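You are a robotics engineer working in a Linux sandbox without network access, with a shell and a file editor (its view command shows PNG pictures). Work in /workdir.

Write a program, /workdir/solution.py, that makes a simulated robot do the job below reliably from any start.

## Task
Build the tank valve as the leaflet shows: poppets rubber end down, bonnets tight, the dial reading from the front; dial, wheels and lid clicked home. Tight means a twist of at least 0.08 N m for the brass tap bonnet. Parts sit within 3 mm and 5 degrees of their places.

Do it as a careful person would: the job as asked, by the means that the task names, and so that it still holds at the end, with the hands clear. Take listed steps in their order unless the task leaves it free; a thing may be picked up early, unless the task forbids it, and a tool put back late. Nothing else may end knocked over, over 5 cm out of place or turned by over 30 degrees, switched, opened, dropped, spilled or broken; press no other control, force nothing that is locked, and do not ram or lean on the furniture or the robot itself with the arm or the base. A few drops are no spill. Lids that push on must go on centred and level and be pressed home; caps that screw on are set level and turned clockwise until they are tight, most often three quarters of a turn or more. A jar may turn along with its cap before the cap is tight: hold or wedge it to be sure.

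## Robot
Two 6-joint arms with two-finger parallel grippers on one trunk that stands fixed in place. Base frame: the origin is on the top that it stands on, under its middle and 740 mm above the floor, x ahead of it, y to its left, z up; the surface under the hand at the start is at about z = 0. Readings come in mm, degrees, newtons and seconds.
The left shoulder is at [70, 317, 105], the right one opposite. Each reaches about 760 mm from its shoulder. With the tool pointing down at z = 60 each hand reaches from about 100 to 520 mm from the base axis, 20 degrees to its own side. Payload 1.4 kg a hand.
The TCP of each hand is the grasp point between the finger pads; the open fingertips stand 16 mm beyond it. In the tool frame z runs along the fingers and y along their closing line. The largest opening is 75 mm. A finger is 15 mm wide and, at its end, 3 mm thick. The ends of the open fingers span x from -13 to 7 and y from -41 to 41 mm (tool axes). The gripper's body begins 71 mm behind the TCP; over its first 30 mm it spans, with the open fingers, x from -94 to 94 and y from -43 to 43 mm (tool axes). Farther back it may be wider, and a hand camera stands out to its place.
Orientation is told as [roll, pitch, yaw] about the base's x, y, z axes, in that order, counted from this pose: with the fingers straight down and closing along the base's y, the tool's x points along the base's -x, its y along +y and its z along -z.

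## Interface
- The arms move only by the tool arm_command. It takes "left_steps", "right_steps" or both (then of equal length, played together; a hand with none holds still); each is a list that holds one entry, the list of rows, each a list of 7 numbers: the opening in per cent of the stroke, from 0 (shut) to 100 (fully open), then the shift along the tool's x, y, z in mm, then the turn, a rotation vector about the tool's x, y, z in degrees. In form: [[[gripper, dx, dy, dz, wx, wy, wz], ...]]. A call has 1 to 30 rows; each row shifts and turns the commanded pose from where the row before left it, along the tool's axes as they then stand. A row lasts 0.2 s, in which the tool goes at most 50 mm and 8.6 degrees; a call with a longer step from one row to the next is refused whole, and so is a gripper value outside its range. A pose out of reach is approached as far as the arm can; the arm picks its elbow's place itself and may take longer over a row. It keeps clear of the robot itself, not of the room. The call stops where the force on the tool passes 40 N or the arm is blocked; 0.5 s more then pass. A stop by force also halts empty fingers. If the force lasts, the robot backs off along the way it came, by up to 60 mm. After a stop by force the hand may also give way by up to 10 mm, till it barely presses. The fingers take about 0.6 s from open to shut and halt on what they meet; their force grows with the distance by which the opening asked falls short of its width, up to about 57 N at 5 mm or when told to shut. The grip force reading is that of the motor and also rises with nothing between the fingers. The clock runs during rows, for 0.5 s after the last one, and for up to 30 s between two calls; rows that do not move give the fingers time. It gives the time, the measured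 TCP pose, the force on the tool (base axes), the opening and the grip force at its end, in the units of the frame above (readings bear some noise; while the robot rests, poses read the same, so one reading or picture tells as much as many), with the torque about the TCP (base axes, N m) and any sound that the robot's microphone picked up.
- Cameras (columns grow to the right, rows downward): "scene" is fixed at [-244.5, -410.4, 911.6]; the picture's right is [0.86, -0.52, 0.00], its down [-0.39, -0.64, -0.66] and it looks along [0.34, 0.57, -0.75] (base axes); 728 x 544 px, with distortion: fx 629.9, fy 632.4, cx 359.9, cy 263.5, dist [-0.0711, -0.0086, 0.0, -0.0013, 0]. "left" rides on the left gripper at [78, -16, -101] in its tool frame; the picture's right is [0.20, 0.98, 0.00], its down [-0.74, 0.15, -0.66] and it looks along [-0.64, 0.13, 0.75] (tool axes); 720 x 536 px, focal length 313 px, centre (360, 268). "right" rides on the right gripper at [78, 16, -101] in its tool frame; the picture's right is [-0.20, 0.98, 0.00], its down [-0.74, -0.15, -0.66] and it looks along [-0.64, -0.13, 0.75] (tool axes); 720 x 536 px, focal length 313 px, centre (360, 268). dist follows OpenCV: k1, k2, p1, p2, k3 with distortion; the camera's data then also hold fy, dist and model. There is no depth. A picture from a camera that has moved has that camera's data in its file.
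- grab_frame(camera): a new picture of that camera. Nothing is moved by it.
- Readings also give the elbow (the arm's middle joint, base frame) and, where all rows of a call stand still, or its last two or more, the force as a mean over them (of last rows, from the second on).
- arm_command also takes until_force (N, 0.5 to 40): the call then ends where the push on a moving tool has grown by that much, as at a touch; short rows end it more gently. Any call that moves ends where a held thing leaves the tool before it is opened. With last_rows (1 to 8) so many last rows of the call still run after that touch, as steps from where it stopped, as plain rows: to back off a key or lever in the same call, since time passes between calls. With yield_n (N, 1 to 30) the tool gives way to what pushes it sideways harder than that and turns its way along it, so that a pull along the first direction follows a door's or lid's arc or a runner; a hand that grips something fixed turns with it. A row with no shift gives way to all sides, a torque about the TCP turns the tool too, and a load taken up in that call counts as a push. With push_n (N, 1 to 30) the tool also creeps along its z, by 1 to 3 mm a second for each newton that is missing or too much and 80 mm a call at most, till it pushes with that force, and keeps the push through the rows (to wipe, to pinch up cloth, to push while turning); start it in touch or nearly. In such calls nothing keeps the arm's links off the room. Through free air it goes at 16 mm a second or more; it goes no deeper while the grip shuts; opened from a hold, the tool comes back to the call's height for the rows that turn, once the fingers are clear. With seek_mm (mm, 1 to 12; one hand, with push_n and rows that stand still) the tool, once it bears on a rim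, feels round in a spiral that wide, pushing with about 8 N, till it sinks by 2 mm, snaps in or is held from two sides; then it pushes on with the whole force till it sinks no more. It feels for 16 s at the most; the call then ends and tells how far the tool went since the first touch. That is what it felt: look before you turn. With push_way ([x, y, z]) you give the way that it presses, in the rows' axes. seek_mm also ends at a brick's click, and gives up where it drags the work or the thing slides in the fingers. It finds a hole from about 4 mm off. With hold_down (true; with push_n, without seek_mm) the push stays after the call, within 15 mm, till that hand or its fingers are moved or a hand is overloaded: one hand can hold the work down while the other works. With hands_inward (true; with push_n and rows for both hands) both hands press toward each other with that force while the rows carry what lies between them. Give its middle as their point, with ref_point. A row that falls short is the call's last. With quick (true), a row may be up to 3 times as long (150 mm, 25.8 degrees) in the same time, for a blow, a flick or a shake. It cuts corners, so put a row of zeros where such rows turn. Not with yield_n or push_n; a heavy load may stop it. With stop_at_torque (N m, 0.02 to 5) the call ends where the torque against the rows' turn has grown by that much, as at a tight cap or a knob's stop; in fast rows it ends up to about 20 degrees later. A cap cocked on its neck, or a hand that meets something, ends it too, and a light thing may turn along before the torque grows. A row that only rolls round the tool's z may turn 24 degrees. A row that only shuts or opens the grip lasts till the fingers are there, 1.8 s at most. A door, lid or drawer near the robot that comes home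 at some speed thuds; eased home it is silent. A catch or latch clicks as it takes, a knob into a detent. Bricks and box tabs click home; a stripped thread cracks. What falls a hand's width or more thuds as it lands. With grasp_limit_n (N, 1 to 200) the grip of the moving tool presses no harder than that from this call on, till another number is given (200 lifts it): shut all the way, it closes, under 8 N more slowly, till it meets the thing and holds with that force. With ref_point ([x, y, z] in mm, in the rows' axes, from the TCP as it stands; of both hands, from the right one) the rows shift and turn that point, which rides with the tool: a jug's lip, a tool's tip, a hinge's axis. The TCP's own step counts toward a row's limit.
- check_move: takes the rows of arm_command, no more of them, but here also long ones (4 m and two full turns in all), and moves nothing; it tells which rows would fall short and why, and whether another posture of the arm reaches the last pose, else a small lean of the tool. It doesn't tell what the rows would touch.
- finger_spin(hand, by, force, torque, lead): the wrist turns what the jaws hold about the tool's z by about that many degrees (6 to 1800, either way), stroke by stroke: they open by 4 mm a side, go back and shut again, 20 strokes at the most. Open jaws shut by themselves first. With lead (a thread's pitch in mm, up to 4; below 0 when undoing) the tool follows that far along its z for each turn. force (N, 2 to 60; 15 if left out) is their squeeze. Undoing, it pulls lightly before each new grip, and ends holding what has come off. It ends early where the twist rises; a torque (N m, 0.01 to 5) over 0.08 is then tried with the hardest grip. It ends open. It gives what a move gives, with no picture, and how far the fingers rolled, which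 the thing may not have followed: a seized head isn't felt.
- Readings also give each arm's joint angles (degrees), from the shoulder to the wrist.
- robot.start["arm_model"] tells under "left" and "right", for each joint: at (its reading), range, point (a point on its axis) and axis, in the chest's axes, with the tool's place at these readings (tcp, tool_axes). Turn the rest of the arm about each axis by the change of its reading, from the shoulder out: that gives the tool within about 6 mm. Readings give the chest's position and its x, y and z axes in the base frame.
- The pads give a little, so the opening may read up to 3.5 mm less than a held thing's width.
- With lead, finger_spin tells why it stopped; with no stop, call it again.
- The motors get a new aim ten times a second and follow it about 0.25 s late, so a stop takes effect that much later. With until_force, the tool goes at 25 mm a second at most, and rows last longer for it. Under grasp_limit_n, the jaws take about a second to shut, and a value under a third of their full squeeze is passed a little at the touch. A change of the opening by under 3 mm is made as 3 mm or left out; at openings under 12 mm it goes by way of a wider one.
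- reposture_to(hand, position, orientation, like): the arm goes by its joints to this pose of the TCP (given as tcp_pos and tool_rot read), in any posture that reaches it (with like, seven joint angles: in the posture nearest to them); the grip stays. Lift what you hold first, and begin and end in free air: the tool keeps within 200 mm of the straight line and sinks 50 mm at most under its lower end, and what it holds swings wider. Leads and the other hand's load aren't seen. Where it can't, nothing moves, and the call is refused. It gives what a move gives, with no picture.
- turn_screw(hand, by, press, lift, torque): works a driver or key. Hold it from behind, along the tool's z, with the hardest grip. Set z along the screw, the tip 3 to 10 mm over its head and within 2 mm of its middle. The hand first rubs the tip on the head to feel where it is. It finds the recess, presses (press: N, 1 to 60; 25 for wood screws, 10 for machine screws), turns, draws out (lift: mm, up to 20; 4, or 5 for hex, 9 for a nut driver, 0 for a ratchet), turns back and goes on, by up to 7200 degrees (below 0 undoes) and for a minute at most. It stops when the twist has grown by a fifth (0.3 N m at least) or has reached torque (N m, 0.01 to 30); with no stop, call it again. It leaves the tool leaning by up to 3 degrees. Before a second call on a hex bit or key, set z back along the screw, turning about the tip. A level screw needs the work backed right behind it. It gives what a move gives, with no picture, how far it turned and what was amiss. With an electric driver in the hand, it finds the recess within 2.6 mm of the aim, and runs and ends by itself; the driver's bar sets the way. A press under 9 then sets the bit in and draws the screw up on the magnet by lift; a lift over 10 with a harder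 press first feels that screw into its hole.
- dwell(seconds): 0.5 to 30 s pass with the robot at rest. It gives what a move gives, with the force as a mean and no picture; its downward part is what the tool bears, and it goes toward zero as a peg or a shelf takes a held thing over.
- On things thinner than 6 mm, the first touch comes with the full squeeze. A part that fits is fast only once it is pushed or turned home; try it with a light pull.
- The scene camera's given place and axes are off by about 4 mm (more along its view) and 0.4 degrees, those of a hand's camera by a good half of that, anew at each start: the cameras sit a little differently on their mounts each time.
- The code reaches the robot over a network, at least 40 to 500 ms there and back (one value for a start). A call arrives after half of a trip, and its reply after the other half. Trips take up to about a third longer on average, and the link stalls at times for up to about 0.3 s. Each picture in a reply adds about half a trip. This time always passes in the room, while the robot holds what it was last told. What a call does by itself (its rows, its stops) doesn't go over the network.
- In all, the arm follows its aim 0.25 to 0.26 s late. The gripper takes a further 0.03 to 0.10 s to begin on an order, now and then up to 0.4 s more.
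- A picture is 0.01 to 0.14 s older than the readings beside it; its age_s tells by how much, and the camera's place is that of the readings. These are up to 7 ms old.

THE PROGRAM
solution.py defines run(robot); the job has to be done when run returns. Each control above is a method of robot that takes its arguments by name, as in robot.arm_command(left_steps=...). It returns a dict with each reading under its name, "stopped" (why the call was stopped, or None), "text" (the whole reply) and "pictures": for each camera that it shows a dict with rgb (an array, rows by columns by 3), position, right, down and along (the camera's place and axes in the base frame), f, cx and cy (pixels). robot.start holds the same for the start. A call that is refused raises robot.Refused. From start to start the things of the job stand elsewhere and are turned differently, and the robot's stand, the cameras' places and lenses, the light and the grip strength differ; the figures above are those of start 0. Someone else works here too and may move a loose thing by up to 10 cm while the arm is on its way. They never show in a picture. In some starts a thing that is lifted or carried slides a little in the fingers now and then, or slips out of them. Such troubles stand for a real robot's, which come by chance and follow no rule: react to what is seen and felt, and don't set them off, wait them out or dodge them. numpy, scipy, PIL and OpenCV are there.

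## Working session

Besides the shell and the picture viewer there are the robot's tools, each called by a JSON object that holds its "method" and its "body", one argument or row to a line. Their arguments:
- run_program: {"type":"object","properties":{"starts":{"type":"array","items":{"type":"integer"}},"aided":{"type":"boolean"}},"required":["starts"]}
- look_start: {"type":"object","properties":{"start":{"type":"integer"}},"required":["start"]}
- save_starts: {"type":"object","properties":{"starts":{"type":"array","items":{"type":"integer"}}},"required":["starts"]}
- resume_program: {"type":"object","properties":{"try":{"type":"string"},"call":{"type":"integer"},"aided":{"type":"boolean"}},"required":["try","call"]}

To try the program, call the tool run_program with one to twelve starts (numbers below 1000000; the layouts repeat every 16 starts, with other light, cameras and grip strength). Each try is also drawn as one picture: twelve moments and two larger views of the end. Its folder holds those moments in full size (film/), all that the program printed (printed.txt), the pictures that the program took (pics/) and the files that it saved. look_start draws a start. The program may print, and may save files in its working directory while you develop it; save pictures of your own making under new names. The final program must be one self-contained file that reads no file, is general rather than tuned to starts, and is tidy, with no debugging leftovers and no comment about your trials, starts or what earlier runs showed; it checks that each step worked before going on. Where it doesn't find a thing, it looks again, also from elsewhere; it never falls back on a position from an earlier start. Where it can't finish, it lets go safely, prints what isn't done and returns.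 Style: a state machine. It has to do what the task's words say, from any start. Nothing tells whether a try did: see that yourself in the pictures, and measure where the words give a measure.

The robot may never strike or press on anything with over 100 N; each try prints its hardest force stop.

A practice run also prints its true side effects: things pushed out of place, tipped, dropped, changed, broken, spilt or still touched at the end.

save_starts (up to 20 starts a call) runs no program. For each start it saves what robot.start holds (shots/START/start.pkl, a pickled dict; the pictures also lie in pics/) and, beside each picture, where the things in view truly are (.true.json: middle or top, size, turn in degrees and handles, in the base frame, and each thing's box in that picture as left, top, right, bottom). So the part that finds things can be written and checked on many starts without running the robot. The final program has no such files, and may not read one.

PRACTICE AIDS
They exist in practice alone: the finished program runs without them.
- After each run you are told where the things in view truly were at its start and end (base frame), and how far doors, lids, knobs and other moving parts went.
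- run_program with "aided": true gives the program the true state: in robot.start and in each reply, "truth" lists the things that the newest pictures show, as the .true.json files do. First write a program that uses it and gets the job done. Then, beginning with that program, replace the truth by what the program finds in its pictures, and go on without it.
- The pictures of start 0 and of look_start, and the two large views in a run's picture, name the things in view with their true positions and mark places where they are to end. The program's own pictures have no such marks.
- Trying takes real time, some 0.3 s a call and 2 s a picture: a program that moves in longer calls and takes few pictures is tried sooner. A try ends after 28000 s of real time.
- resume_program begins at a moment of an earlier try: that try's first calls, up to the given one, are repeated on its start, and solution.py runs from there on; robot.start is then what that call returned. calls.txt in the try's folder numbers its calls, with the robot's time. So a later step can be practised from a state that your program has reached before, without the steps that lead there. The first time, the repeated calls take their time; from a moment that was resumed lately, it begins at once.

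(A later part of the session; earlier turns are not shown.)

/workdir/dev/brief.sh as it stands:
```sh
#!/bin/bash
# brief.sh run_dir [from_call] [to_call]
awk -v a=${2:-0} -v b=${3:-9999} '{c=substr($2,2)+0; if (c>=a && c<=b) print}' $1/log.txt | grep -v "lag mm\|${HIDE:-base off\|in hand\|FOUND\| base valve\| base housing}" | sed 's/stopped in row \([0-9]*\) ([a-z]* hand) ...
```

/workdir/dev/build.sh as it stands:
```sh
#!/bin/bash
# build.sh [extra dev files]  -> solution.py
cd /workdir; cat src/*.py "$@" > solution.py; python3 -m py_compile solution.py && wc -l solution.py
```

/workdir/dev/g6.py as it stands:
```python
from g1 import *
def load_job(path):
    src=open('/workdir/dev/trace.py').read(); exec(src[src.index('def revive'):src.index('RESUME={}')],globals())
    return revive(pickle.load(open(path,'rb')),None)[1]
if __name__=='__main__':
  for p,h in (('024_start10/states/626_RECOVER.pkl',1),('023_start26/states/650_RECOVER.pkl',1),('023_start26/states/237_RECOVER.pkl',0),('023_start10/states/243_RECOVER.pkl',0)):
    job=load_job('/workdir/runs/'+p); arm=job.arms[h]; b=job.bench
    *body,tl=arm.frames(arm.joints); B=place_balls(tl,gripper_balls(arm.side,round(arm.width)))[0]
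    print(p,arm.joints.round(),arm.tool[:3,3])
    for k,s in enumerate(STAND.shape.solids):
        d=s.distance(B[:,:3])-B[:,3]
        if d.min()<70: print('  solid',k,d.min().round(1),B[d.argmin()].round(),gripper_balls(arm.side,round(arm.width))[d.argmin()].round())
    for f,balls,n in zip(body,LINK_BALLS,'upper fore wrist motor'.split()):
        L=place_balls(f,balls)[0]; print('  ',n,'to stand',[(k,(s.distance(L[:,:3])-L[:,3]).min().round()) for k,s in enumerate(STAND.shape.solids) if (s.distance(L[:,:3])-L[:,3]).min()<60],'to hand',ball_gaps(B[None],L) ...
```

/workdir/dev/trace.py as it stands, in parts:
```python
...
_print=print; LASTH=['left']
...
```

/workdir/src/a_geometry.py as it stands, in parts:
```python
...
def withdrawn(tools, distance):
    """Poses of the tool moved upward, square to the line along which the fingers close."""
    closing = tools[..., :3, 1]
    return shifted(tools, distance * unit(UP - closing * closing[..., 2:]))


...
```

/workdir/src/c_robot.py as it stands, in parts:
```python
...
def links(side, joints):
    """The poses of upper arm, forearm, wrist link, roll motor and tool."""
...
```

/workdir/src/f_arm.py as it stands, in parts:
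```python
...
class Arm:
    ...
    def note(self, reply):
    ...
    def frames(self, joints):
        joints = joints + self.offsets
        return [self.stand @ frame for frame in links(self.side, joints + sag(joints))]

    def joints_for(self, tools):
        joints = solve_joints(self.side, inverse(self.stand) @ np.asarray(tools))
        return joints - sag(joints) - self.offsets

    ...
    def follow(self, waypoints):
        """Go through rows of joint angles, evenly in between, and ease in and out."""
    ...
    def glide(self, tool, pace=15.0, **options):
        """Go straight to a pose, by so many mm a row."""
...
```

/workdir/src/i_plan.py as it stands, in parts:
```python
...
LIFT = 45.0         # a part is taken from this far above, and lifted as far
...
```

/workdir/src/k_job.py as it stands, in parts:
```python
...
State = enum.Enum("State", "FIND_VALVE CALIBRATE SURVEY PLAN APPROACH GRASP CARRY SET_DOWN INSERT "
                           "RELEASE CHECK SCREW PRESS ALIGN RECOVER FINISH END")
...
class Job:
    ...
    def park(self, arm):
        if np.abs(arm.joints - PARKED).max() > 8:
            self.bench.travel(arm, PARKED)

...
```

```bash
cd /workdir; cat src/i_plan.py
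```

```text
# --------------------------------------------------------------------------------------
# Choosing the arm and the grip for a part, and a stop on the bench where one grip won't do.
# --------------------------------------------------------------------------------------

LIFT = 45.0         # a part is taken from this far above, and lifted as far
PLAY = 22.0         # by so much the fingers stand wider than a part before they take it
LET_GO = 9.0        # and by so much when they let go of it, or where there is no room for more
HAND_LIFT = 25.0    # an empty hand comes down on a part in its place from this far above
STOP_COST, NARROW_COST = 15.0, 20.0


@dataclass
class Move:
    arm: Arm
    thing: Thing
    grip: Grip
    start: np.ndarray   # the thing's pose when it is taken, turned so as to suit the grip
    goal: np.ndarray    # and when it is let go
    final: bool         # whether that is its place on the valve
    cost: float


def cheapest(moves):
    return min((move for move in moves if move and move.cost < np.inf), key=lambda move: move.cost, default=None)


def upright_enough(tools):
    return (tools[:, 2, 2] < -0.35) & (np.abs(tools[:, 2, 1]) < 0.6)


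def squeeze_cost(gaps):
    return np.where(gaps > 0.8, 12 / np.maximum(gaps, 0.8) ** 1.5, np.inf)


def strain(arm, tools, lift):
    """The cost of holding the tool at each pose and lifting it from there; inf if out of reach."""
    costs = np.full(len(tools), np.inf)
    sound = np.flatnonzero(upright_enough(tools))
    if len(sound):
        tools = tools[sound]
        sight = -tools[:, 2, :3] @ unit((-78, 0, 125))
        out = np.linalg.norm(tools[:, :2, 3] - foot(arm.side)[:2, 3], axis=1)
        costs[sound] = (40 * np.maximum(0.65 - sight, 0) ** 2 + 50 * tools[:, 2, 1] ** 2
                        + (np.maximum(175 - out, 0) / 15) ** 2)
        for height in (0, lift):
            room = joint_room(arm.joints_for(withdrawn(tools, height)))
            costs[sound] += np.where(room > 3, (np.maximum(14 - room, 0) / 9) ** 2, np.inf)
    return costs


class Planner:
    def __init__(self, bench):
        self.bench = bench
        self.failed = []    # arms and poses of their tools that came to nothing

    def misgivings(self, arm, tools):
        """The cost of trying again what has come to nothing."""
        return sum(12 * np.exp(-np.sum(((tools - tool)[..., :3, :] / (0.6, 0.6, 0.6, 40)) ** 2, axis=(-2, -1)))
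                   for other, tool in self.failed if other is arm)

    def access(self, arm, poses, grips, play, lift, skip=()):
        """The cost of having a hand at a thing, by the thing's pose and the grip."""
        tools = (poses[:, None] @ np.array([grip.tool for grip in grips])).reshape(-1, 4, 4)
        widths = np.tile(np.minimum([grip.width + play for grip in grips], STROKE), len(poses))
        costs = strain(arm, tools, lift)
        for width in np.unique(widths[np.isfinite(costs)]):
            chosen = np.flatnonzero(np.isfinite(costs) & (widths == width))
            _, first, same = np.unique(tools[chosen].round(2).reshape(-1, 16) + 0.0, axis=0,
                                       return_index=True, return_inverse=True)
            gaps = np.full(len(first), FAR)
            for height in (0, 0.3 * lift, lift):
                clear = np.flatnonzero(gaps > 0)
                for some in np.array_split(clear, len(clear) // 400 + 1) if len(clear) else ():
                    joints = arm.joints_for(withdrawn(tools[chosen[first[some]]], height))
                    gaps[some] = np.min([gaps[some], *self.bench.room(arm, joints, width, skip, alone=True)], axis=0)
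            costs[chosen] += squeeze_cost(gaps[same.ravel()])
        return (costs + self.misgivings(arm, tools)).reshape(len(poses), -1)

    def picks(self, arm, thing):
        """The costs of taking a thing, by its turn and the grip. The camera should see it from above it."""
        grips, poses = thing.kind.grips, thing.pose @ thing.turns
        costs = self.access(arm, poses, grips, PLAY, LIFT)
        if costs.min() > NARROW_COST:
            costs = np.minimum(costs, self.access(arm, poses, grips, LET_GO, LIFT) + NARROW_COST)
        costs += [grip.cost for grip in grips]
        turns, usable = np.nonzero(costs < np.inf)
        if len(usable):
            tools = poses[turns] @ np.array([grips[index].tool for index in usable])
            eyes = (withdrawn(tools, LIFT) @ arm.mount)[:, :3, 3]
            sights = np.linspace(thing.middle, eyes, 20, axis=1)[:, 3:]
            gaps = self.bench.gaps(np.concatenate([sights, np.zeros_like(sights[..., :1])], axis=2), [thing])
            costs[turns, usable] += np.interp(gaps, (3, 10), (40, 0))
        return costs

    def opening(self, move):
        """How wide the fingers are to stand before they take the thing."""
        wide, narrow = (self.access(move.arm, move.start[None], [move.grip], play, LIFT) for play in (PLAY, LET_GO))
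        return min(move.grip.width + (LET_GO if narrow + NARROW_COST < wide else PLAY), STROKE)

    def drops(self, arm, thing, goals, grips, lift, final):
        """The costs of leaving a thing, by the goal and the grip. A part goes in best under an upright hand."""
        costs = [25 * (1 + grip.spot[2, 2]) if grip.cost < ROUGH else np.inf for grip in grips] if final else 0
        return self.access(arm, goals, grips, LET_GO, lift, [thing]) + costs

    def move_to(self, thing, picks, goals, lift, final):
        """The best move of a thing to one of the goals, if there is any."""
        moves = []
        for arm, costs in zip(self.bench.arms, picks):
            usable = np.flatnonzero(costs.min(axis=0) < np.inf)
            if len(usable):
                grips, costs = [thing.kind.grips[index] for index in usable], costs[:, usable]
                totals = self.drops(arm, thing, goals, grips, lift, final) + costs.min(axis=0)
                goal, grip = np.unravel_index(totals.argmin(), totals.shape)
                start = thing.pose @ thing.turns[costs[:, grip].argmin()]
                moves.append(Move(arm, thing, grips[grip], start, goals[goal], final,
                                  totals.min() + apart(thing.pose, goals[goal]) / 200))
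        return cheapest(moves)

    def stops(self, thing, rests):
        """Poses in which a thing could be put down, and the rest that each of them has."""
        found = [(flat(*spot, 0, yaw) @ rest, index) for spot in self.bench.free_spots(thing)
                 for index, rest in enumerate(rests) for yaw in range(0, 360, 30)]
        stops, ways = np.array([stop for stop, _ in found]).reshape(-1, 4, 4), np.array([way for _, way in found], int)
        skin = thing.kind.shape.skin
        clear = self.bench.gaps(place_balls(stops, np.c_[skin, np.ones(len(skin))]), [thing]) > 15
        return stops[clear], ways[clear]

    def holds(self, kind, stops, ways):
        """The rough costs of having a hand at a thing on the open bench, by arm, stop and grip."""
        own = np.array([grip.tool for grip in kind.grips])
        costs = np.full((len(self.bench.arms), len(stops), len(own)), np.inf)
        for way in np.unique(ways):
            placed = place_balls(kind.rests[way] @ own, gripper_balls(1, 30))
            low = squeeze_cost((placed[..., 2] - placed[..., 3]).min(axis=1))
            usable = np.flatnonzero(np.isfinite(low) & upright_enough(kind.rests[way] @ own))
            tools = stops[ways == way, None] @ own[usable]
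            for each, arm in zip(costs, self.bench.arms):
                strains = strain(arm, tools.reshape(-1, 4, 4), LIFT).reshape(tools.shape[:2])
                each[np.ix_(ways == way, usable)] = low[usable] + strains
        return costs

    def stopover(self, thing, picks, goals, lift):
        """The best move to a free spot on the bench from which the thing gets to a goal, in some more moves."""
        kind, arms = thing.kind, self.bench.arms
        stops, ways = self.stops(thing, kind.rests[:1] if thing.upright else kind.rests)
        if not len(stops):
            return None
        holds = self.holds(kind, stops, ways)
        takes = holds + [grip.cost for grip in kind.grips]
        last = np.array([self.drops(arm, thing, goals, kind.grips, lift, True).min(axis=0) for arm in arms])
        barred = np.where((ways > 0) & (kind is DIAL), np.inf, 0)
        values = STOP_COST + barred + (takes + last[:, None]).min(axis=(0, 2))
        for _ in range(3):
            onward = (holds + values[:, None]).min(axis=1)
            values = np.minimum(values, STOP_COST + (takes + onward[:, None]).min(axis=(0, 2)))
        totals = (holds + np.min(picks, axis=1)[:, None]).min(axis=(0, 2)) + values
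        moves = []
        for index in np.argsort(totals)[:min(30, np.isfinite(totals).sum())]:
            if any(move.cost < totals[index] + 6 for move in moves):
                break
            move = self.move_to(thing, picks, stops[index:index + 1], LIFT, False)
            if move:
                now, thing.pose = thing.pose, stops[index]
                again = np.min([self.picks(arm, thing) for arm in arms], axis=1)
                move.cost += STOP_COST + np.min(again + np.minimum(onward, last + barred[index]))
                thing.pose = now
                moves.append(move)
        return cheapest(moves)

    def put_down(self, move):
        """The best move that frees a hand of what it holds: to a free spot, or back to where it was."""
        arm, thing = move.arm, move.thing
        stops, ways = self.stops(thing, thing.kind.rests)
        stops, ways = np.vstack([stops, move.start[None]]), np.r_[ways, 1]
        grips = [move.grip, replace(move.grip, spot=inverse(arm.load.pose) @ arm.load.pinch)]
        costs = (self.access(arm, stops, grips, LET_GO, LIFT, [thing]) + (STOP_COST + 10, 0)
                 + (STOP_COST * (ways > 0) + np.linalg.norm(stops[:, :2, 3] - arm.tool[:2, 3], axis=1) / 100)[:, None])
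        stop, grip = np.unravel_index(costs.argmin(), costs.shape) if costs.min() < np.inf else (-1, 0)
        return Move(arm, thing, grips[grip], move.start, stops[stop], False, 0.0)

    def landing(self, move):
        """The tool's pose that sets the held thing down: as level as the hand has room for, if it has slid."""
        arm, held, planned = move.arm, move.arm.load.pose, inverse(move.grip.tool)
        lowest = move.thing.kind.lowest
        for share in (1.0, 0.75, 0.5, 0.25, 0.0):
            tool = move.goal @ inverse(planned @ from_step(share * to_step(inverse(planned) @ held)))
            tool = raised(tool, lowest(move.goal) - lowest(tool @ held))
            joints = arm.joints_for([tool, withdrawn(tool, LIFT)])
            if joint_room(joints).min() > 2 and np.min(self.bench.room(arm, joints, arm.width, [move.thing])) > 0:
                return tool
        tool = move.goal @ move.grip.tool
        return raised(tool, max(0.0, lowest(move.goal) - lowest(tool @ held)))

    def handle(self, thing, seat, grips, play, sweeps):
        """The best move that has a hand at a part in its place, and turns it by one of the sweeps."""
        moves = []
        for arm, sweep in itertools.product(self.bench.arms, sweeps):
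            poses = np.array([seat @ flat(0, 0, 0, yaw) for yaw in np.linspace(0, sweep, round(abs(sweep) / 15) + 1)])
            costs = self.access(arm, poses, grips, play, HAND_LIFT, [thing]).max(axis=0)
            costs += [4 * grip.cost for grip in grips]
            moves.append(Move(arm, thing, grips[costs.argmin()], seat, seat @ flat(0, 0, 0, sweep), True,
                              costs.min() + 10 * sweeps.index(sweep)))
        return cheapest(moves)

    def rescue(self, step, later_steps):
        """A move that brings a part for a later step out of a place where this step would shut it in."""
        placed = Thing(step.kind, step.seat(self.bench.base(step).pose, step.home), True)
        for later in later_steps:
            for thing in self.bench.find(later.kind):
                picks = [self.picks(arm, thing) for arm in self.bench.arms]
                self.bench.things.append(placed)
                shut_in = np.min([self.picks(arm, thing) for arm in self.bench.arms]) > np.min(picks) + ROUGH
                self.bench.things.pop()
                move = shut_in and self.stopover(thing, picks, later.goals(placed.pose), later.lift)
                if move:
                    return move
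        return None

    def plan(self, step, things):
        """The best next move for a step, with one of the things that would do for it."""
        goals = step.goals(self.bench.base(step).pose)
        picks = {thing: [self.picks(arm, thing) for arm in self.bench.arms] for thing in things}
        direct = cheapest(self.move_to(thing, picks[thing], goals, step.lift, True)
                          for thing in things if thing.upright or thing.kind is not DIAL)
        if direct and direct.cost < 25:
            return direct
        return cheapest([direct] + [self.stopover(thing, picks[thing], goals, step.lift) for thing in things])
```

```bash
cd /workdir; ls runs/029_start172; grep -n "^56[2-9]\|^57[0-3]" runs/029_start172/calls.txt | cut -c1-600 | head -20; cat dev/osc.py | head -60; ls runs/028_start156; tail -30 runs/028_start156/printed.txt | cut -c1-250
```

```text
calls.txt
film
film.png
fits.pkl
log.txt
pics
printed.txt
solution.py
states
562:562 1259.8 s arm_command
563:563 1261.1 s dwell
564:564 1262.4 s dwell
565:565 1263.8 s dwell
566:566 1265.0 s arm_command
567:567 1271.4 s arm_command
568:568 1272.8 s dwell
569:569 1274.2 s dwell
570:570 1279.4 s arm_command
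571:571 1280.7 s dwell
572:572 1281.0 s grab_frame
573:573 1282.8 s arm_command


# ---- dev only: watch the arm sway after a long move ----
def _follow(self, waypoints, head, tail, scale=1.0):
    path = joint_path([self.joints, *waypoints], 1.0)
    tools = links(self.side, path)[-1]
    turns = np.einsum("nij,nij->n", tools[1:, :3, :3], tools[:-1, :3, :3])
    effort = np.maximum(np.linalg.norm(np.diff(tools[:, :3, 3], axis=0), axis=1) / 40, np.degrees(np.arccos(np.clip((turns - 1) / 2, -1, 1))) / 7.5)
    effort = np.r_[0, np.cumsum(effort + 1e-6)] * scale
    paces = np.r_[head, np.ones(max(0, math.ceil(effort[-1] - sum(head)-sum(tail)))), tail]
    marks = np.cumsum(paces) / paces.sum() * effort[-1]
    rows = np.stack([np.interp(marks, effort, column) for column in path.T], axis=1)
    return self.send(list(links(self.side, rows)[-1]))
def _approach(self):
    arm,move=self.move.arm,self.move; move.thing.pose=move.start
    self.park(self.arms[1]); arm.opening=58
    goal=arm.joints_for(withdrawn(move.thing.pose @ move.grip.tool, LIFT))[0]
    r=self.robot.grab_frame(camera='left'); _print([k for k in r if k.startswith('left')])
    for head,tail,scale in (([.4,.7],[.55,.25],1),([.25,.5,.75],[.8,.6,.4,.25,.12],1),([.25,.5,.75],[.8,.6,.4,.25,.12],1.6)):
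        _follow(arm,self.bench.route(arm,goal),head,tail,scale); Z=[arm.reading[2,3]]
        for k in range(12):
            arm.note(self.robot.dwell(seconds=0.5)); Z.append(arm.reading[2,3])
        _print(head,tail,scale,np.round(Z,1).tolist())
        self.park(arm); arm.note(self.robot.dwell(seconds=2))
    return State.END
Job.approach=_approach
calls.txt
film
film.png
fits.pkl
log.txt
pics
printed.txt
solution.py
states
[]
[0.4, 0.7] [0.55, 0.25] 1 [109.9, 87.1, 66.2, 66.4, 66.6, 66.7, 66.7, 66.8, 66.9, 67.0, 67.0, 67.1, 67.2]
Setback: the left arm did not arrive (stopped in row 2 (left hand): the force on the tool passed its limit at 40 N (the readings are from after the stop); the commanded pose is now the measured one)
[]
[0.4, 0.7] [0.55, 0.25] 1 [96.5, 98.0, 98.0, 98.0, 98.0, 98.0, 98.0, 97.9, 97.9, 97.9, 97.8, 97.8, 97.7]
[0.25, 0.5, 0.75] [0.8, 0.6, 0.4, 0.25, 0.12] 1 [92.6, 93.6, 92.6, 92.6, 92.7, 92.7, 92.7, 92.7, 92.7, 92.6, 92.6, 92.6, 92.6]
Setback: the left arm did not arrive (stopped in row 4 (left hand): the force on the tool passed its limit at 40 N (the readings are from after the stop); the commanded pose is now the measured one)
[]
[0.4, 0.7] [0.55, 0.25] 1 [94.9, 94.1, 94.0, 94.0, 93.9, 93.9, 93.8, 93.8, 93.7, 93.7, 93.7, 93.6, 93.6]
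[0.25, 0.5, 0.75] [0.8, 0.6, 0.4, 0.25, 0.12] 1 [85.7, 85.5, 85.4, 85.4, 85.4, 85.3, 85.3, 85.3, 85.3, 85.2, 85.2, 85.2, 85.2]
[0.25, 0.5, 0.75] [0.8, 0.6, 0.4, 0.25, 0.12] 1.6 [87.3, 87.2, 87.1, 87.0, 87.0, 86.7, 86.7, 86.8, 86.8, 86.8, 86.8, 86.8, 86.8]
Not done: lid
```

```bash
cd /workdir; ls runs/029_start172/states | tail -12; cat dev/res.sh; cat dev/g10.py; sed -n 80,200p dev/trace.py
```

```text
516_CHECK.pkl
517_PLAN.pkl
534_PLAN.pkl
544_INSERT.pkl
557_CHECK.pkl
558_PLAN.pkl
566_PLAN.pkl
566_RECOVER.pkl
569_PLAN.pkl
569_RECOVER.pkl
580_INSERT.pkl
592_CHECK.pkl
#!/bin/bash
# res.sh run_dir call_STATE [extra]: build a solution.py that resumes from that snapshot
cd /workdir; python3 - $1/states/$2.pkl ${2%_*} > v/resume.py <<'P'
import sys,zlib,base64
print("RESUME.update(call=%d,data=%r)"%(int(sys.argv[2]),base64.b64encode(zlib.compress(open(sys.argv[1],'rb').read())).decode()))
P
dev/build.sh dev/trace.py v/resume.py "${@:3}"
from g6 import *
job=load_job('/workdir/runs/'+sys.argv[1]); b=job.bench; P=job.planner; out=[]
t=b.find(job.step.kind)[0]
for a in b.arms: print(a.offsets.round(1),to_step(a.stand).round(1), P.picks(a,t).min())
arm=b.arms[0]
grips,poses=t.kind.grips,t.pose@t.turns
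tools=(poses[:,None]@np.array([g.tool for g in grips])).reshape(-1,4,4); s=strain(arm,tools,LIFT); seen=set()
for i in np.flatnonzero(np.isfinite(s)):
    g=grips[i%len(grips)]; j=arm.joints_for(tools[i:i+1]); key=tuple(tools[i].round(1).ravel())
    if key in seen: continue
    seen.add(key); gap,h=b.room(arm,j,g.width+9,alone=True)
    if min(gap,h)>-12:
        *body,tl=arm.frames(j); B=place_balls(tl,gripper_balls(arm.side,round(g.width+9)))[0]
        print('   w',g.width,g.bite,'z',tools[i,:3,2].round(2),'q',j[0].round(),gap.round(1),h.round(1),'stand',(STAND.shape.distance(B[:,:3])-B[:,3]).min().round(1),'upper',ball_gaps(B[None],place_balls(body[0],LINK_BALLS[0])).round(1),[(o.kind.name,b.gaps(B[None],[x for x in b.things if x is not o])[0].round()) for o in b.things[1:] if b.gaps(B[None],[x for x in b.things if x is not o])[0]<8])
do_step(b,P,job.step,out,t); print('\n'.join(out))
wrap_method(Job,'overview',_ov)
def _seat(s,r,view):
    report('check',s.placed,view,r[0]); log('      off',r[1],'likeness',np.round(s.spotter.likeness(Thing(s.placed.kind,r[0].pose),view),2).tolist() if 0 else '','fast',s.fast)
    FITS[-1]['things']=[(t.kind.name,t.pose,t.seated) for t in s.bench.things if t is not s.placed]
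wrap_method(Job,'judge',_seat)
_fv=find_valve
def find_valve(*a):
    f=_fv(*a); log('   valve q %.2f'%f.quality,to_step(f.pose)); return f
def _load(s,r,arm,view,aside): report('load',arm.load.thing,view,r); log('      in hand',to_step(inverse(arm.tool)@r.pose@arm.load.grip.tool),'slide',to_step(inverse(arm.load.pinch)@inverse(arm.tool)@r.pose@inverse(arm.load.taken)@arm.load.pinch))
wrap_method(Eyes,'fit_load',_load)
LASTFIT=[None]
wrap_method(Eyes,'fit',lambda s,r,*a:LASTFIT.__setitem__(0,r))
def _base(s,r,view): b=s.bench.base(s.steps[0]); report('base',b,view,LASTFIT[0]); log('      base off',to_step(flat(0,0,-75)@inverse(b.pose)@r@flat(0,0,75)))
wrap_method(Job,'see_base',_base)
def _fr(s,r,thing,views,*a):
    pass
wrap_method(Eyes,'fit_resting',_fr)
def _plan(s,m,step,things):
    if m: log('MOVE',step.title,m.arm.name,'cost %.1f'%m.cost,'from',m.thing.middle,'tilt %.0f/%.0f'%tuple(angle_between((p@m.grip.tool)[:3,2],-UP) for p in(m.start,m.goal)),'w',m.grip.width,'bite',m.grip.bite,'final' if m.final else 'RELAY %s tilt %.0f>%.0f'%(m.goal[:3,3],angle_between(m.start[:3,2],UP),angle_between(m.goal[:3,2],UP)))
wrap_method(Planner,'plan',_plan); wrap_method(Planner,'rescue',_plan)
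def _ss(s,seat): log('      over seat',to_step(inverse(seat)@s.arm.tool@s.arm.load.pose))
wrap_method(Job,'sight_seat',_ss)
for _n in State.__members__:
    if hasattr(Job,_n.lower()):
        def _w(self,*a,f=getattr(Job,_n.lower()),n=_n):
            log(n); snapshot(self,n)
            try: return f(self,*a)
            except ValueError: log('BUG',traceback.format_exc()); raise
        setattr(Job,_n.lower(),_w)
import copy,zlib,base64,os
def snapshot(job,n):
    if n not in ('PLAN','SCREW','INSERT','PRESS','ALIGN','CHECK','RECOVER'): return
    def enc(o,memo):
        if id(o) in memo: return ('ref',memo[id(o)])
        if o is job.robot: return ('robot',)
        if isinstance(o,Kind): return ('kind',o.name)
        if isinstance(o,Step): return ('step',o.title)
        if isinstance(o,(View,np.random.Generator)): return ('val',None)
        if isinstance(o,(list,tuple,set)): return (type(o).__name__,[enc(x,memo) for x in o])
        if type(o).__name__ in('Job','Arm','Bench','Eyes','Planner','Spotter','Calibration','Search','Move','Load','Thing','Grip','Lead'):
            memo[id(o)]=len(memo); return ('obj',type(o).__name__,memo[id(o)],{k:enc(v,memo) for k,v in vars(o).items() if k!='leads'})
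        return ('val',o)
    os.makedirs('states',exist_ok=True); pickle.dump((n,enc(job,{})),open('states/%03d_%s.pkl'%(CALL[0],n),'wb'))
def revive(data,robot):
    K={k.name:k for k in list(LOOSE_THINGS)+[VALVE,STAND,LEAFLET]}; memo={}
    def dec(e):
        t=e[0]
        if t=='ref': return memo[e[1]]
        if t=='robot': return robot
        if t=='kind': return K[e[1]]
        if t=='step': return next(s for s in LEAFLET_STEPS if s.title==e[1])
        if t=='val': return e[1]
        if t=='obj':
            o=memo[e[2]]=object.__new__(globals()[e[1]]); vars(o).update({k:dec(v) for k,v in e[3].items()}); return o
        return dict(list=list,tuple=tuple,set=set)[t](dec(x) for x in e[1])
    n,e=data; job=dec(e); job.bench.dice=np.random.default_rng(0); job.spotter.leads=[]
    return n,job
RESUME={}
def print(*a,**k):
    _print(*a,**k)
    if 'file' not in k: log('PRINT',*a)
def run(robot):
    spy(robot); job=None
    if RESUME:
        CALL[0]=RESUME['call']; n,job=revive(pickle.loads(zlib.decompress(base64.b64decode(RESUME['data']))),robot)
        job.find_valve=lambda: (delattr(job,'find_valve'),State[n])[1]
    job=job or Job(robot)
    try: job.run()
    except Exception: log(traceback.format_exc()); print('CRASH',traceback.format_exc()[-600:])
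    finally: pickle.dump(dict(fits=FITS,lags=LAGS,things=[(t.kind.name,t.pose,t.seated) for t in job.bench.things]),open('fits.pkl','wb'))
```

```bash
cd /workdir; cat > dev/osc.py <<'E'


# ---- dev only: watch the joints at a far reach ----
def _raw(job,r,tag):
    _print(tag,'t%.1f'%r['clock'],r['left_joint angles'],r['left_tcp_pos'],r['left_tool_rot'],'F',r['left_contact_force'],'T',r['left_wrist_torque'],'elbow',r['left_elbow'])
def _approach(self):
    arm,move=self.move.arm,self.move; move.thing.pose=move.start
    self.park(self.arms[1]); arm.opening=58
    goal=arm.joints_for(withdrawn(move.thing.pose @ move.grip.tool, LIFT))[0]
    _print('goal',goal.round(1),'grasp',arm.joints_for(move.thing.pose @ move.grip.tool)[0].round(1),'tcp',links(arm.side,goal)[-1][0,:3,3].round(1))
    route=self.bench.route(arm,goal); _print('from',arm.joints.round(1),'route',np.round(route,0).tolist())
    _print(arm.follow(route)); 
    for k in range(5):
        r=self.robot.dwell(seconds=0.5); arm.note(r); _raw(self,r,'dwell')
    _print(arm.glide(arm.frames(goal)[-1][0], 5, until_force=12))
    for k in range(3):
        r=self.robot.dwell(seconds=0.5); arm.note(r); _raw(self,r,'dwell')
    return State.END
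Job.approach=_approach
E
dev/res.sh runs/029_start172 558_PLAN dev/osc.py
```

```text
2764 solution.py
```

{"method": "resume_program", "body": {
  "try": "029_start172",
  "call": 558
}}

```text
start 172: the program ran to its end; ended at 1271 s after 12 calls; force stops 1, the hardest at 40 N; side effects: none; picture: runs/030_start172/film.png
truly, at the start (base frame, mm): gauge magnet rotor middle [529.0, 166.0, 10.0], turned 70.0 degrees; yellow valve housing middle [295.0, -315.0, 38.0], turned 166.0 degrees; vent hose stub middle [317.0, -473.0, 19.0], turned -67.0 degrees; vent hose stub middle [148.0, -333.0, 19.0], turned -160.0 degrees; brass tap bonnet middle [159.0, 81.0, 11.0], turned -100.0 degrees; red hand wheel middle [174.0, -34.0, 8.0], turned -28.0 degrees; brass tap bonnet middle [374.0, 174.0, 11.0], turned -1.0 degrees; green hand wheel middle [220.0, 345.0, 8.0], turned -178.0 degrees; level dial middle [232.0, 184.0, 8.0], turned -139.0 degrees; clear housing lid middle [566.0, 54.0, 14.0], turned 89.0 degrees; tank valve leaflet middle [578.0, -294.0, 133.0], turned -94.0 degrees; small drilled block middle [250.0, 75.0, 11.0], turned -116.0 degrees
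truly, at the end (base frame, mm): gauge magnet rotor middle [293.0, -100.0, 72.0], turned -62.0 degrees; yellow valve housing middle [315.0, -100.0, 78.0], turned -90.0 degrees; vent hose stub middle [315.0, -22.0, 97.0], turned 90.0 degrees; vent hose stub middle [315.0, -177.0, 97.0], turned -90.0 degrees; red hand wheel middle [329.0, -73.0, 101.0], turned -30.0 degrees; brass tap bonnet middle [329.0, -127.0, 88.0], turned 179.0 degrees; green hand wheel middle [329.0, -127.0, 101.0], turned 0.0 degrees; level dial middle [293.0, -100.0, 82.0], turned -90.0 degrees; clear housing lid middle [566.0, 54.0, 14.0], turned 89.0 degrees; small drilled block middle [250.0, 75.0, 11.0], turned -116.0 degrees; tank valve leaflet middle [578.0, -294.0, 133.0], turned -94.0 degrees
goal [25.8 61.2 22.5 68.4 86.  -4. ] grasp [25.9 55.3 44.4 52.4 86.  -4. ] tcp [562.1  47.6  85.7]
from [  1.2 -16.2  51.9  83.1  91.1  -0.6] route [[26.0, 61.0, 22.0, 68.0, 86.0, -4.0]]
None
dwell t1259.8 [25.6, 59.4, 0.0, 27.2, 66.0, 86.4, -4.1] [561.8, 51.0, 80.9] [-1.4, -27.7, -30.3] F [-9.7, 5.2, -4.4] T [0.01, -0.04, 0.01] elbow [283.0, 192.8, 240.1]
dwell t1261.1 [25.7, 59.4, 0.0, 28.6, 66.0, 86.4, -4.1] [558.1, 52.7, 73.1] [-1.6, -26.3, -30.2] F [-25.6, 12.1, -12.7] T [0.01, -0.07, 0.0] elbow [283.0, 192.9, 239.1]
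dwell t1262.4 [25.7, 59.4, 0.0, 28.6, 66.0, 86.4, -4.1] [558.1, 52.7, 73.1] [-1.6, -26.3, -30.2] F [-24.8, 12.5, -10.9] T [0.0, -0.03, 0.01] elbow [283.0, 192.9, 239.1]
dwell t1263.8 [25.7, 59.4, 0.0, 28.6, 66.0, 86.4, -4.1] [558.1, 52.6, 73.0] [-1.6, -26.2, -30.2] F [-25.8, 12.3, -11.3] T [0.0, -0.06, 0.01] elbow [283.0, 192.9, 239.1]
dwell t1265.1 [25.7, 59.4, 0.0, 28.6, 66.0, 86.4, -4.1] [558.0, 52.6, 72.9] [-1.6, -26.2, -30.2] F [-25.1, 12.1, -11.6] T [0.01, -0.01, 0.04] elbow [283.0, 192.9, 239.1]
stopped in row 2 (left hand): the force on the tool passed its limit at 40 N (the readings are from after the stop); the commanded pose is now the measured one
dwell t1267.7 [25.7, 60.3, 0.0, 29.1, 66.9, 86.4, -4.2] [552.6, 55.1, 60.9] [-1.7, -23.9, -30.3] F [0.9, -0.6, 0.4] T [0.02, 0.0, 0.01] elbow [284.9, 192.1, 236.0]
dwell t1269.0 [25.7, 60.3, 0.0, 29.1, 66.9, 86.4, -4.2] [552.6, 55.1, 60.9] [-1.7, -23.9, -30.3] F [1.7, -0.5, 0.4] T [0.02, 0.02, 0.0] elbow [284.9, 192.1, 236.0]
dwell t1270.4 [25.7, 60.3, 0.0, 29.1, 66.9, 86.4, -4.2] [552.5, 55.1, 60.9] [-1.7, -23.9, -30.3] F [1.1, -0.3, 0.6] T [-0.04, 0.0, -0.01] elbow [284.9, 192.1, 236.0]
Not done: lid
```

```bash
cd /workdir; W=330 dev/brief.sh runs/029_start173 254 300 | cut -c1-330; grep "c210 \|c220 \|c234 " runs/029_start173/log.txt | cut -c1-600
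```

```text
c254 arm l 4 t562 tcp [145.8, 373.8, 88.2] F [-0.6, 0.6, 0.0] w 63.1
c254 SURVEY
c254 PLAN
c254 MOVE right bonnet left cost 152.7 from [161.8 356.3 10.8] tilt 30/30 w 32 bite 3 RELAY [180. 196.2 10.9] tilt 90>90
c254 APPROACH
c255 arm l 15 t566 tcp [144.7, 372.5, 64.8] F [-0.6, 0.0, 0.4] w 54.0
c256 dwe l 0 {'seconds': 0.5} t568 tcp [144.7, 372.5, 64.8] F [-0.3, 0.6, 0.2] w 54.0
c257 arm l 8 t570 tcp [119.2, 424.5, 94.4] F [-0.1, -1.1, -0.2] w 15.0
c258 dwe l 0 {'seconds': 0.5} t571 tcp [119.3, 424.6, 94.4] F [0.2, -1.1, 0.3] w 15.0
c259 confirm bonnet True at [161.9 356.6 10.5] tilt 91 yaw -143 doubt 1.1 scores [0.7, 0.69, 0.68, 0.42]
c260 arm l 9 t575 tcp [143.1, 372.4, 63.5] F [1.1, -0.6, 0.5] w 54.0
c261 dwe l 0 {'seconds': 0.5} t576 tcp [143.1, 372.4, 63.5] F [-0.7, 0.8, 0.5] w 54.0
c261 GRASP
c262 arm l 2 t577 tcp [143.9, 373.5, 58.2] F [-0.3, -0.3, -0.3] w 54.0 left hand out of reach, approached as far as the arm can: row 1 (row 1: the arm would meet the robot's body; short by 5.0 mm and 0.0 degrees)
c263 arm l 9 u12 t578 tcp [143.9, 373.5, 58.2] F [-1.0, 0.1, 0.4] w 54.0 left hand out of reach, approached as far as the arm can: row 1 (row 1: the arm would meet the robot's body; short by 5.0 mm and 0.0 degrees)
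c264 arm l 3 t579 tcp [143.9, 373.5, 58.2] F [-0.1, 0.2, 0.4] w 54.0 left hand out of reach, approached as far as the arm can: row 1 (row 1: the arm would meet the robot's body; short by 13.0 mm and 0.0 degrees)
c265 arm l 3 t580 tcp [143.9, 373.5, 58.2] F [-0.4, -0.3, 0.5] w 54.0 left hand out of reach, approached as far as the arm can: row 1 (row 1: the arm would meet the robot's body; short by 13.0 mm and 0.0 degrees)
c266 arm l 3 t581 tcp [143.9, 373.4, 58.2] F [-0.8, -0.4, 0.4] w 54.0 left hand out of reach, approached as far as the arm can: row 1 (row 1: the arm would meet the robot's body; short by 13.0 mm and 0.0 degrees)
c266 PRINT Setback: the fingers did not get down to the bonnet
c266 RECOVER
c267 arm l 3 t582 tcp [144.2, 373.6, 58.2] F [-0.6, -1.0, -1.3] w 63.1
c268 arm l 4 t584 tcp [144.8, 373.0, 86.7] F [0.2, -0.6, 0.3] w 63.1
c268 SURVEY
c268 PLAN
c268 MOVE right bonnet left cost 167.6 from [161.9 356.6 10.5] tilt 15/15 w 32 bite 3 RELAY [111.9 -76. 10.9] tilt 91>90
c268 APPROACH
c269 arm l 16 t588 tcp [149.8, 373.3, 70.0] F [-0.5, -0.1, 1.3] w 41.0
c270 dwe l 0 {'seconds': 0.5} t590 tcp [149.9, 373.2, 70.0] F [-0.7, -0.1, 0.2] w 41.0
c271 arm l 9 t592 tcp [144.4, 400.7, 88.0] F [0.1, -0.8, 1.2] w 15.0
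c272 dwe l 0 {'seconds': 0.5} t594 tcp [144.4, 400.6, 88.0] F [0.1, 0.6, -0.5] w 15.0
c273 confirm bonnet True at [162.8 356.7 11. ] tilt 91 yaw -145 doubt 1.0 scores [0.71, 0.71, 0.7, 0.49]
c274 arm l 9 t597 tcp [148.3, 372.0, 67.4] F [0.9, -0.5, 0.8] w 41.0
c275 dwe l 0 {'seconds': 0.5} t598 tcp [148.3, 371.9, 67.4] F [0.4, 0.8, 0.3] w 41.0
c275 GRASP
c276 arm l 2 t600 tcp [150.1, 372.2, 46.5] F [-0.2, 0.1, -0.2] w 41.0
c277 arm l 5 u12 t602 tcp [150.4, 373.4, 23.8] F [0.3, 0.0, 0.3] w 41.0
c278 arm l 1 t603 tcp [149.0, 372.7, 23.7] F [-0.2, 0.6, -0.6] w 41.0
c279 arm l 3 {'grasp_limit_n': 57.0} t604 tcp [148.6, 372.7, 23.7] F [-0.1, 1.5, -0.3] w 31.3
c280 arm l 5 t606 tcp [151.0, 372.9, 67.5] F [0.5, 0.7, -0.8] w 31.3
c281 load bonnet q0.79 200 at [164.5 357.5 55.7] tilt 90.2 yaw -99.6
c281 CARRY
c282 arm l 26 t614 tcp [305.4, 202.7, 84.5] F [0.1, -0.3, 0.1] w 31.3
c283 arm l 26 t620 tcp [110.3, -103.4, 80.3] F [0.0, 0.5, 0.6] w 31.3
c284 dwe l 0 {'seconds': 0.5} t621 tcp [110.2, -103.2, 80.0] F [0.5, 0.7, 0.4] w 31.3
c284 SET_DOWN
c285 load bonnet q0.85 202 at [117.4 -90.8 59. ] tilt 89.3 yaw -52.7
c286 arm l 8 u12 t624 tcp [112.8, -102.8, 40.8] F [0.4, -1.9, -0.8] w 31.3
c287 arm l 8 u5 t626 tcp [111.7, -101.8, 32.5] F [0.1, -0.5, -0.7] w 31.3 STOP7
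c288 arm l 3 t628 tcp [111.7, -102.1, 32.2] F [0.5, 0.1, 0.1] w 41.3
c289 arm l 6 t630 tcp [112.4, -102.8, 75.0] F [-0.8, 0.6, 0.2] w 41.3
c289 SURVEY
c289 PLAN
c289 MOVE right bonnet right cost 33.8 from [119.2 -88.8 10.9] tilt 45/45 w 25 bite 4 final
c289 APPROACH
c290 arm l 21 t636 tcp [283.6, 298.8, 436.0] F [-0.6, 0.6, 0.0] w 41.3
c291 dwe l 0 {'seconds': 0.5} t637 tcp [283.6, 298.9, 436.0] F [-0.1, -1.2, -0.7] w 41.3
c292 arm r 24 t643 tcp [123.6, -107.3, 63.2] F [-0.4, -0.8, 1.0] w 47.2
c293 dwe r 0 {'seconds': 0.5} t644 tcp [123.6, -107.3, 63.2] F [1.0, -1.0, 0.6] w 47.2
c294 confirm bonnet True at [118.5 -89.5 10.6] tilt 90 yaw -74 doubt 1.5 scores [0.71, 0.71, 0.5, 0.39]
c294 GRASP
c295 arm r 2 t646 tcp [124.7, -107.3, 43.2] F [0.1, 0.0, -0.3] w 47.2
c296 arm r 6 u12 t648 tcp [123.3, -106.5, 17.3] F [-1.2, -0.2, 0.7] w 47.2
c297 arm r 3 {'grasp_limit_n': 57.0} t650 tcp [123.6, -106.4, 17.3] F [0.4, 0.3, 0.1] w 24.2
c298 arm r 5 t651 tcp [122.7, -108.0, 62.1] F [-0.1, -0.3, -1.6] w 24.2
c299 load bonnet q0.83 208 at [116.7 -91. 55. ] tilt 89.7 yaw -51.4
c299 CARRY
c300 arm r 23 t659 tcp [192.9, -70.4, 94.8] F [-1.1, 0.5, -0.1] w 24.2
 467 c210       arm l 2  t494 tcp [142.9, 373.5, 60.6] F [-0.6, -0.7, 1.3] w 54.0 left hand out of reach, approached as far as the arm can: row 1 (row 1: the arm would meet the robot's body; short by 5.0 mm and 0.0 degrees)
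 467 c210            lag mm [-2.2  0.4 17.2]
 474 c220       arm l 2  t509 tcp [144.0, 372.2, 57.2] F [0.6, 0.5, 0.2] w 54.0 left hand out of reach, approached as far as the arm can: row 1 (row 1: the arm would meet the robot's body; short by 4.0 mm and 0.0 degrees)
 474 c220            lag mm [-0.6 -0.9 13.7]
 484 c234       arm l 2  t532 tcp [145.1, 372.8, 54.3] F [0.3, 0.5, 0.1] w 54.0 left hand out of reach, approached as far as the arm can: row 2 (row 2: the arm would meet the robot's body; short by 10.0 mm and 0.0 degrees)
 484 c234            lag mm [ 0.2 -0.1 10.9]
```

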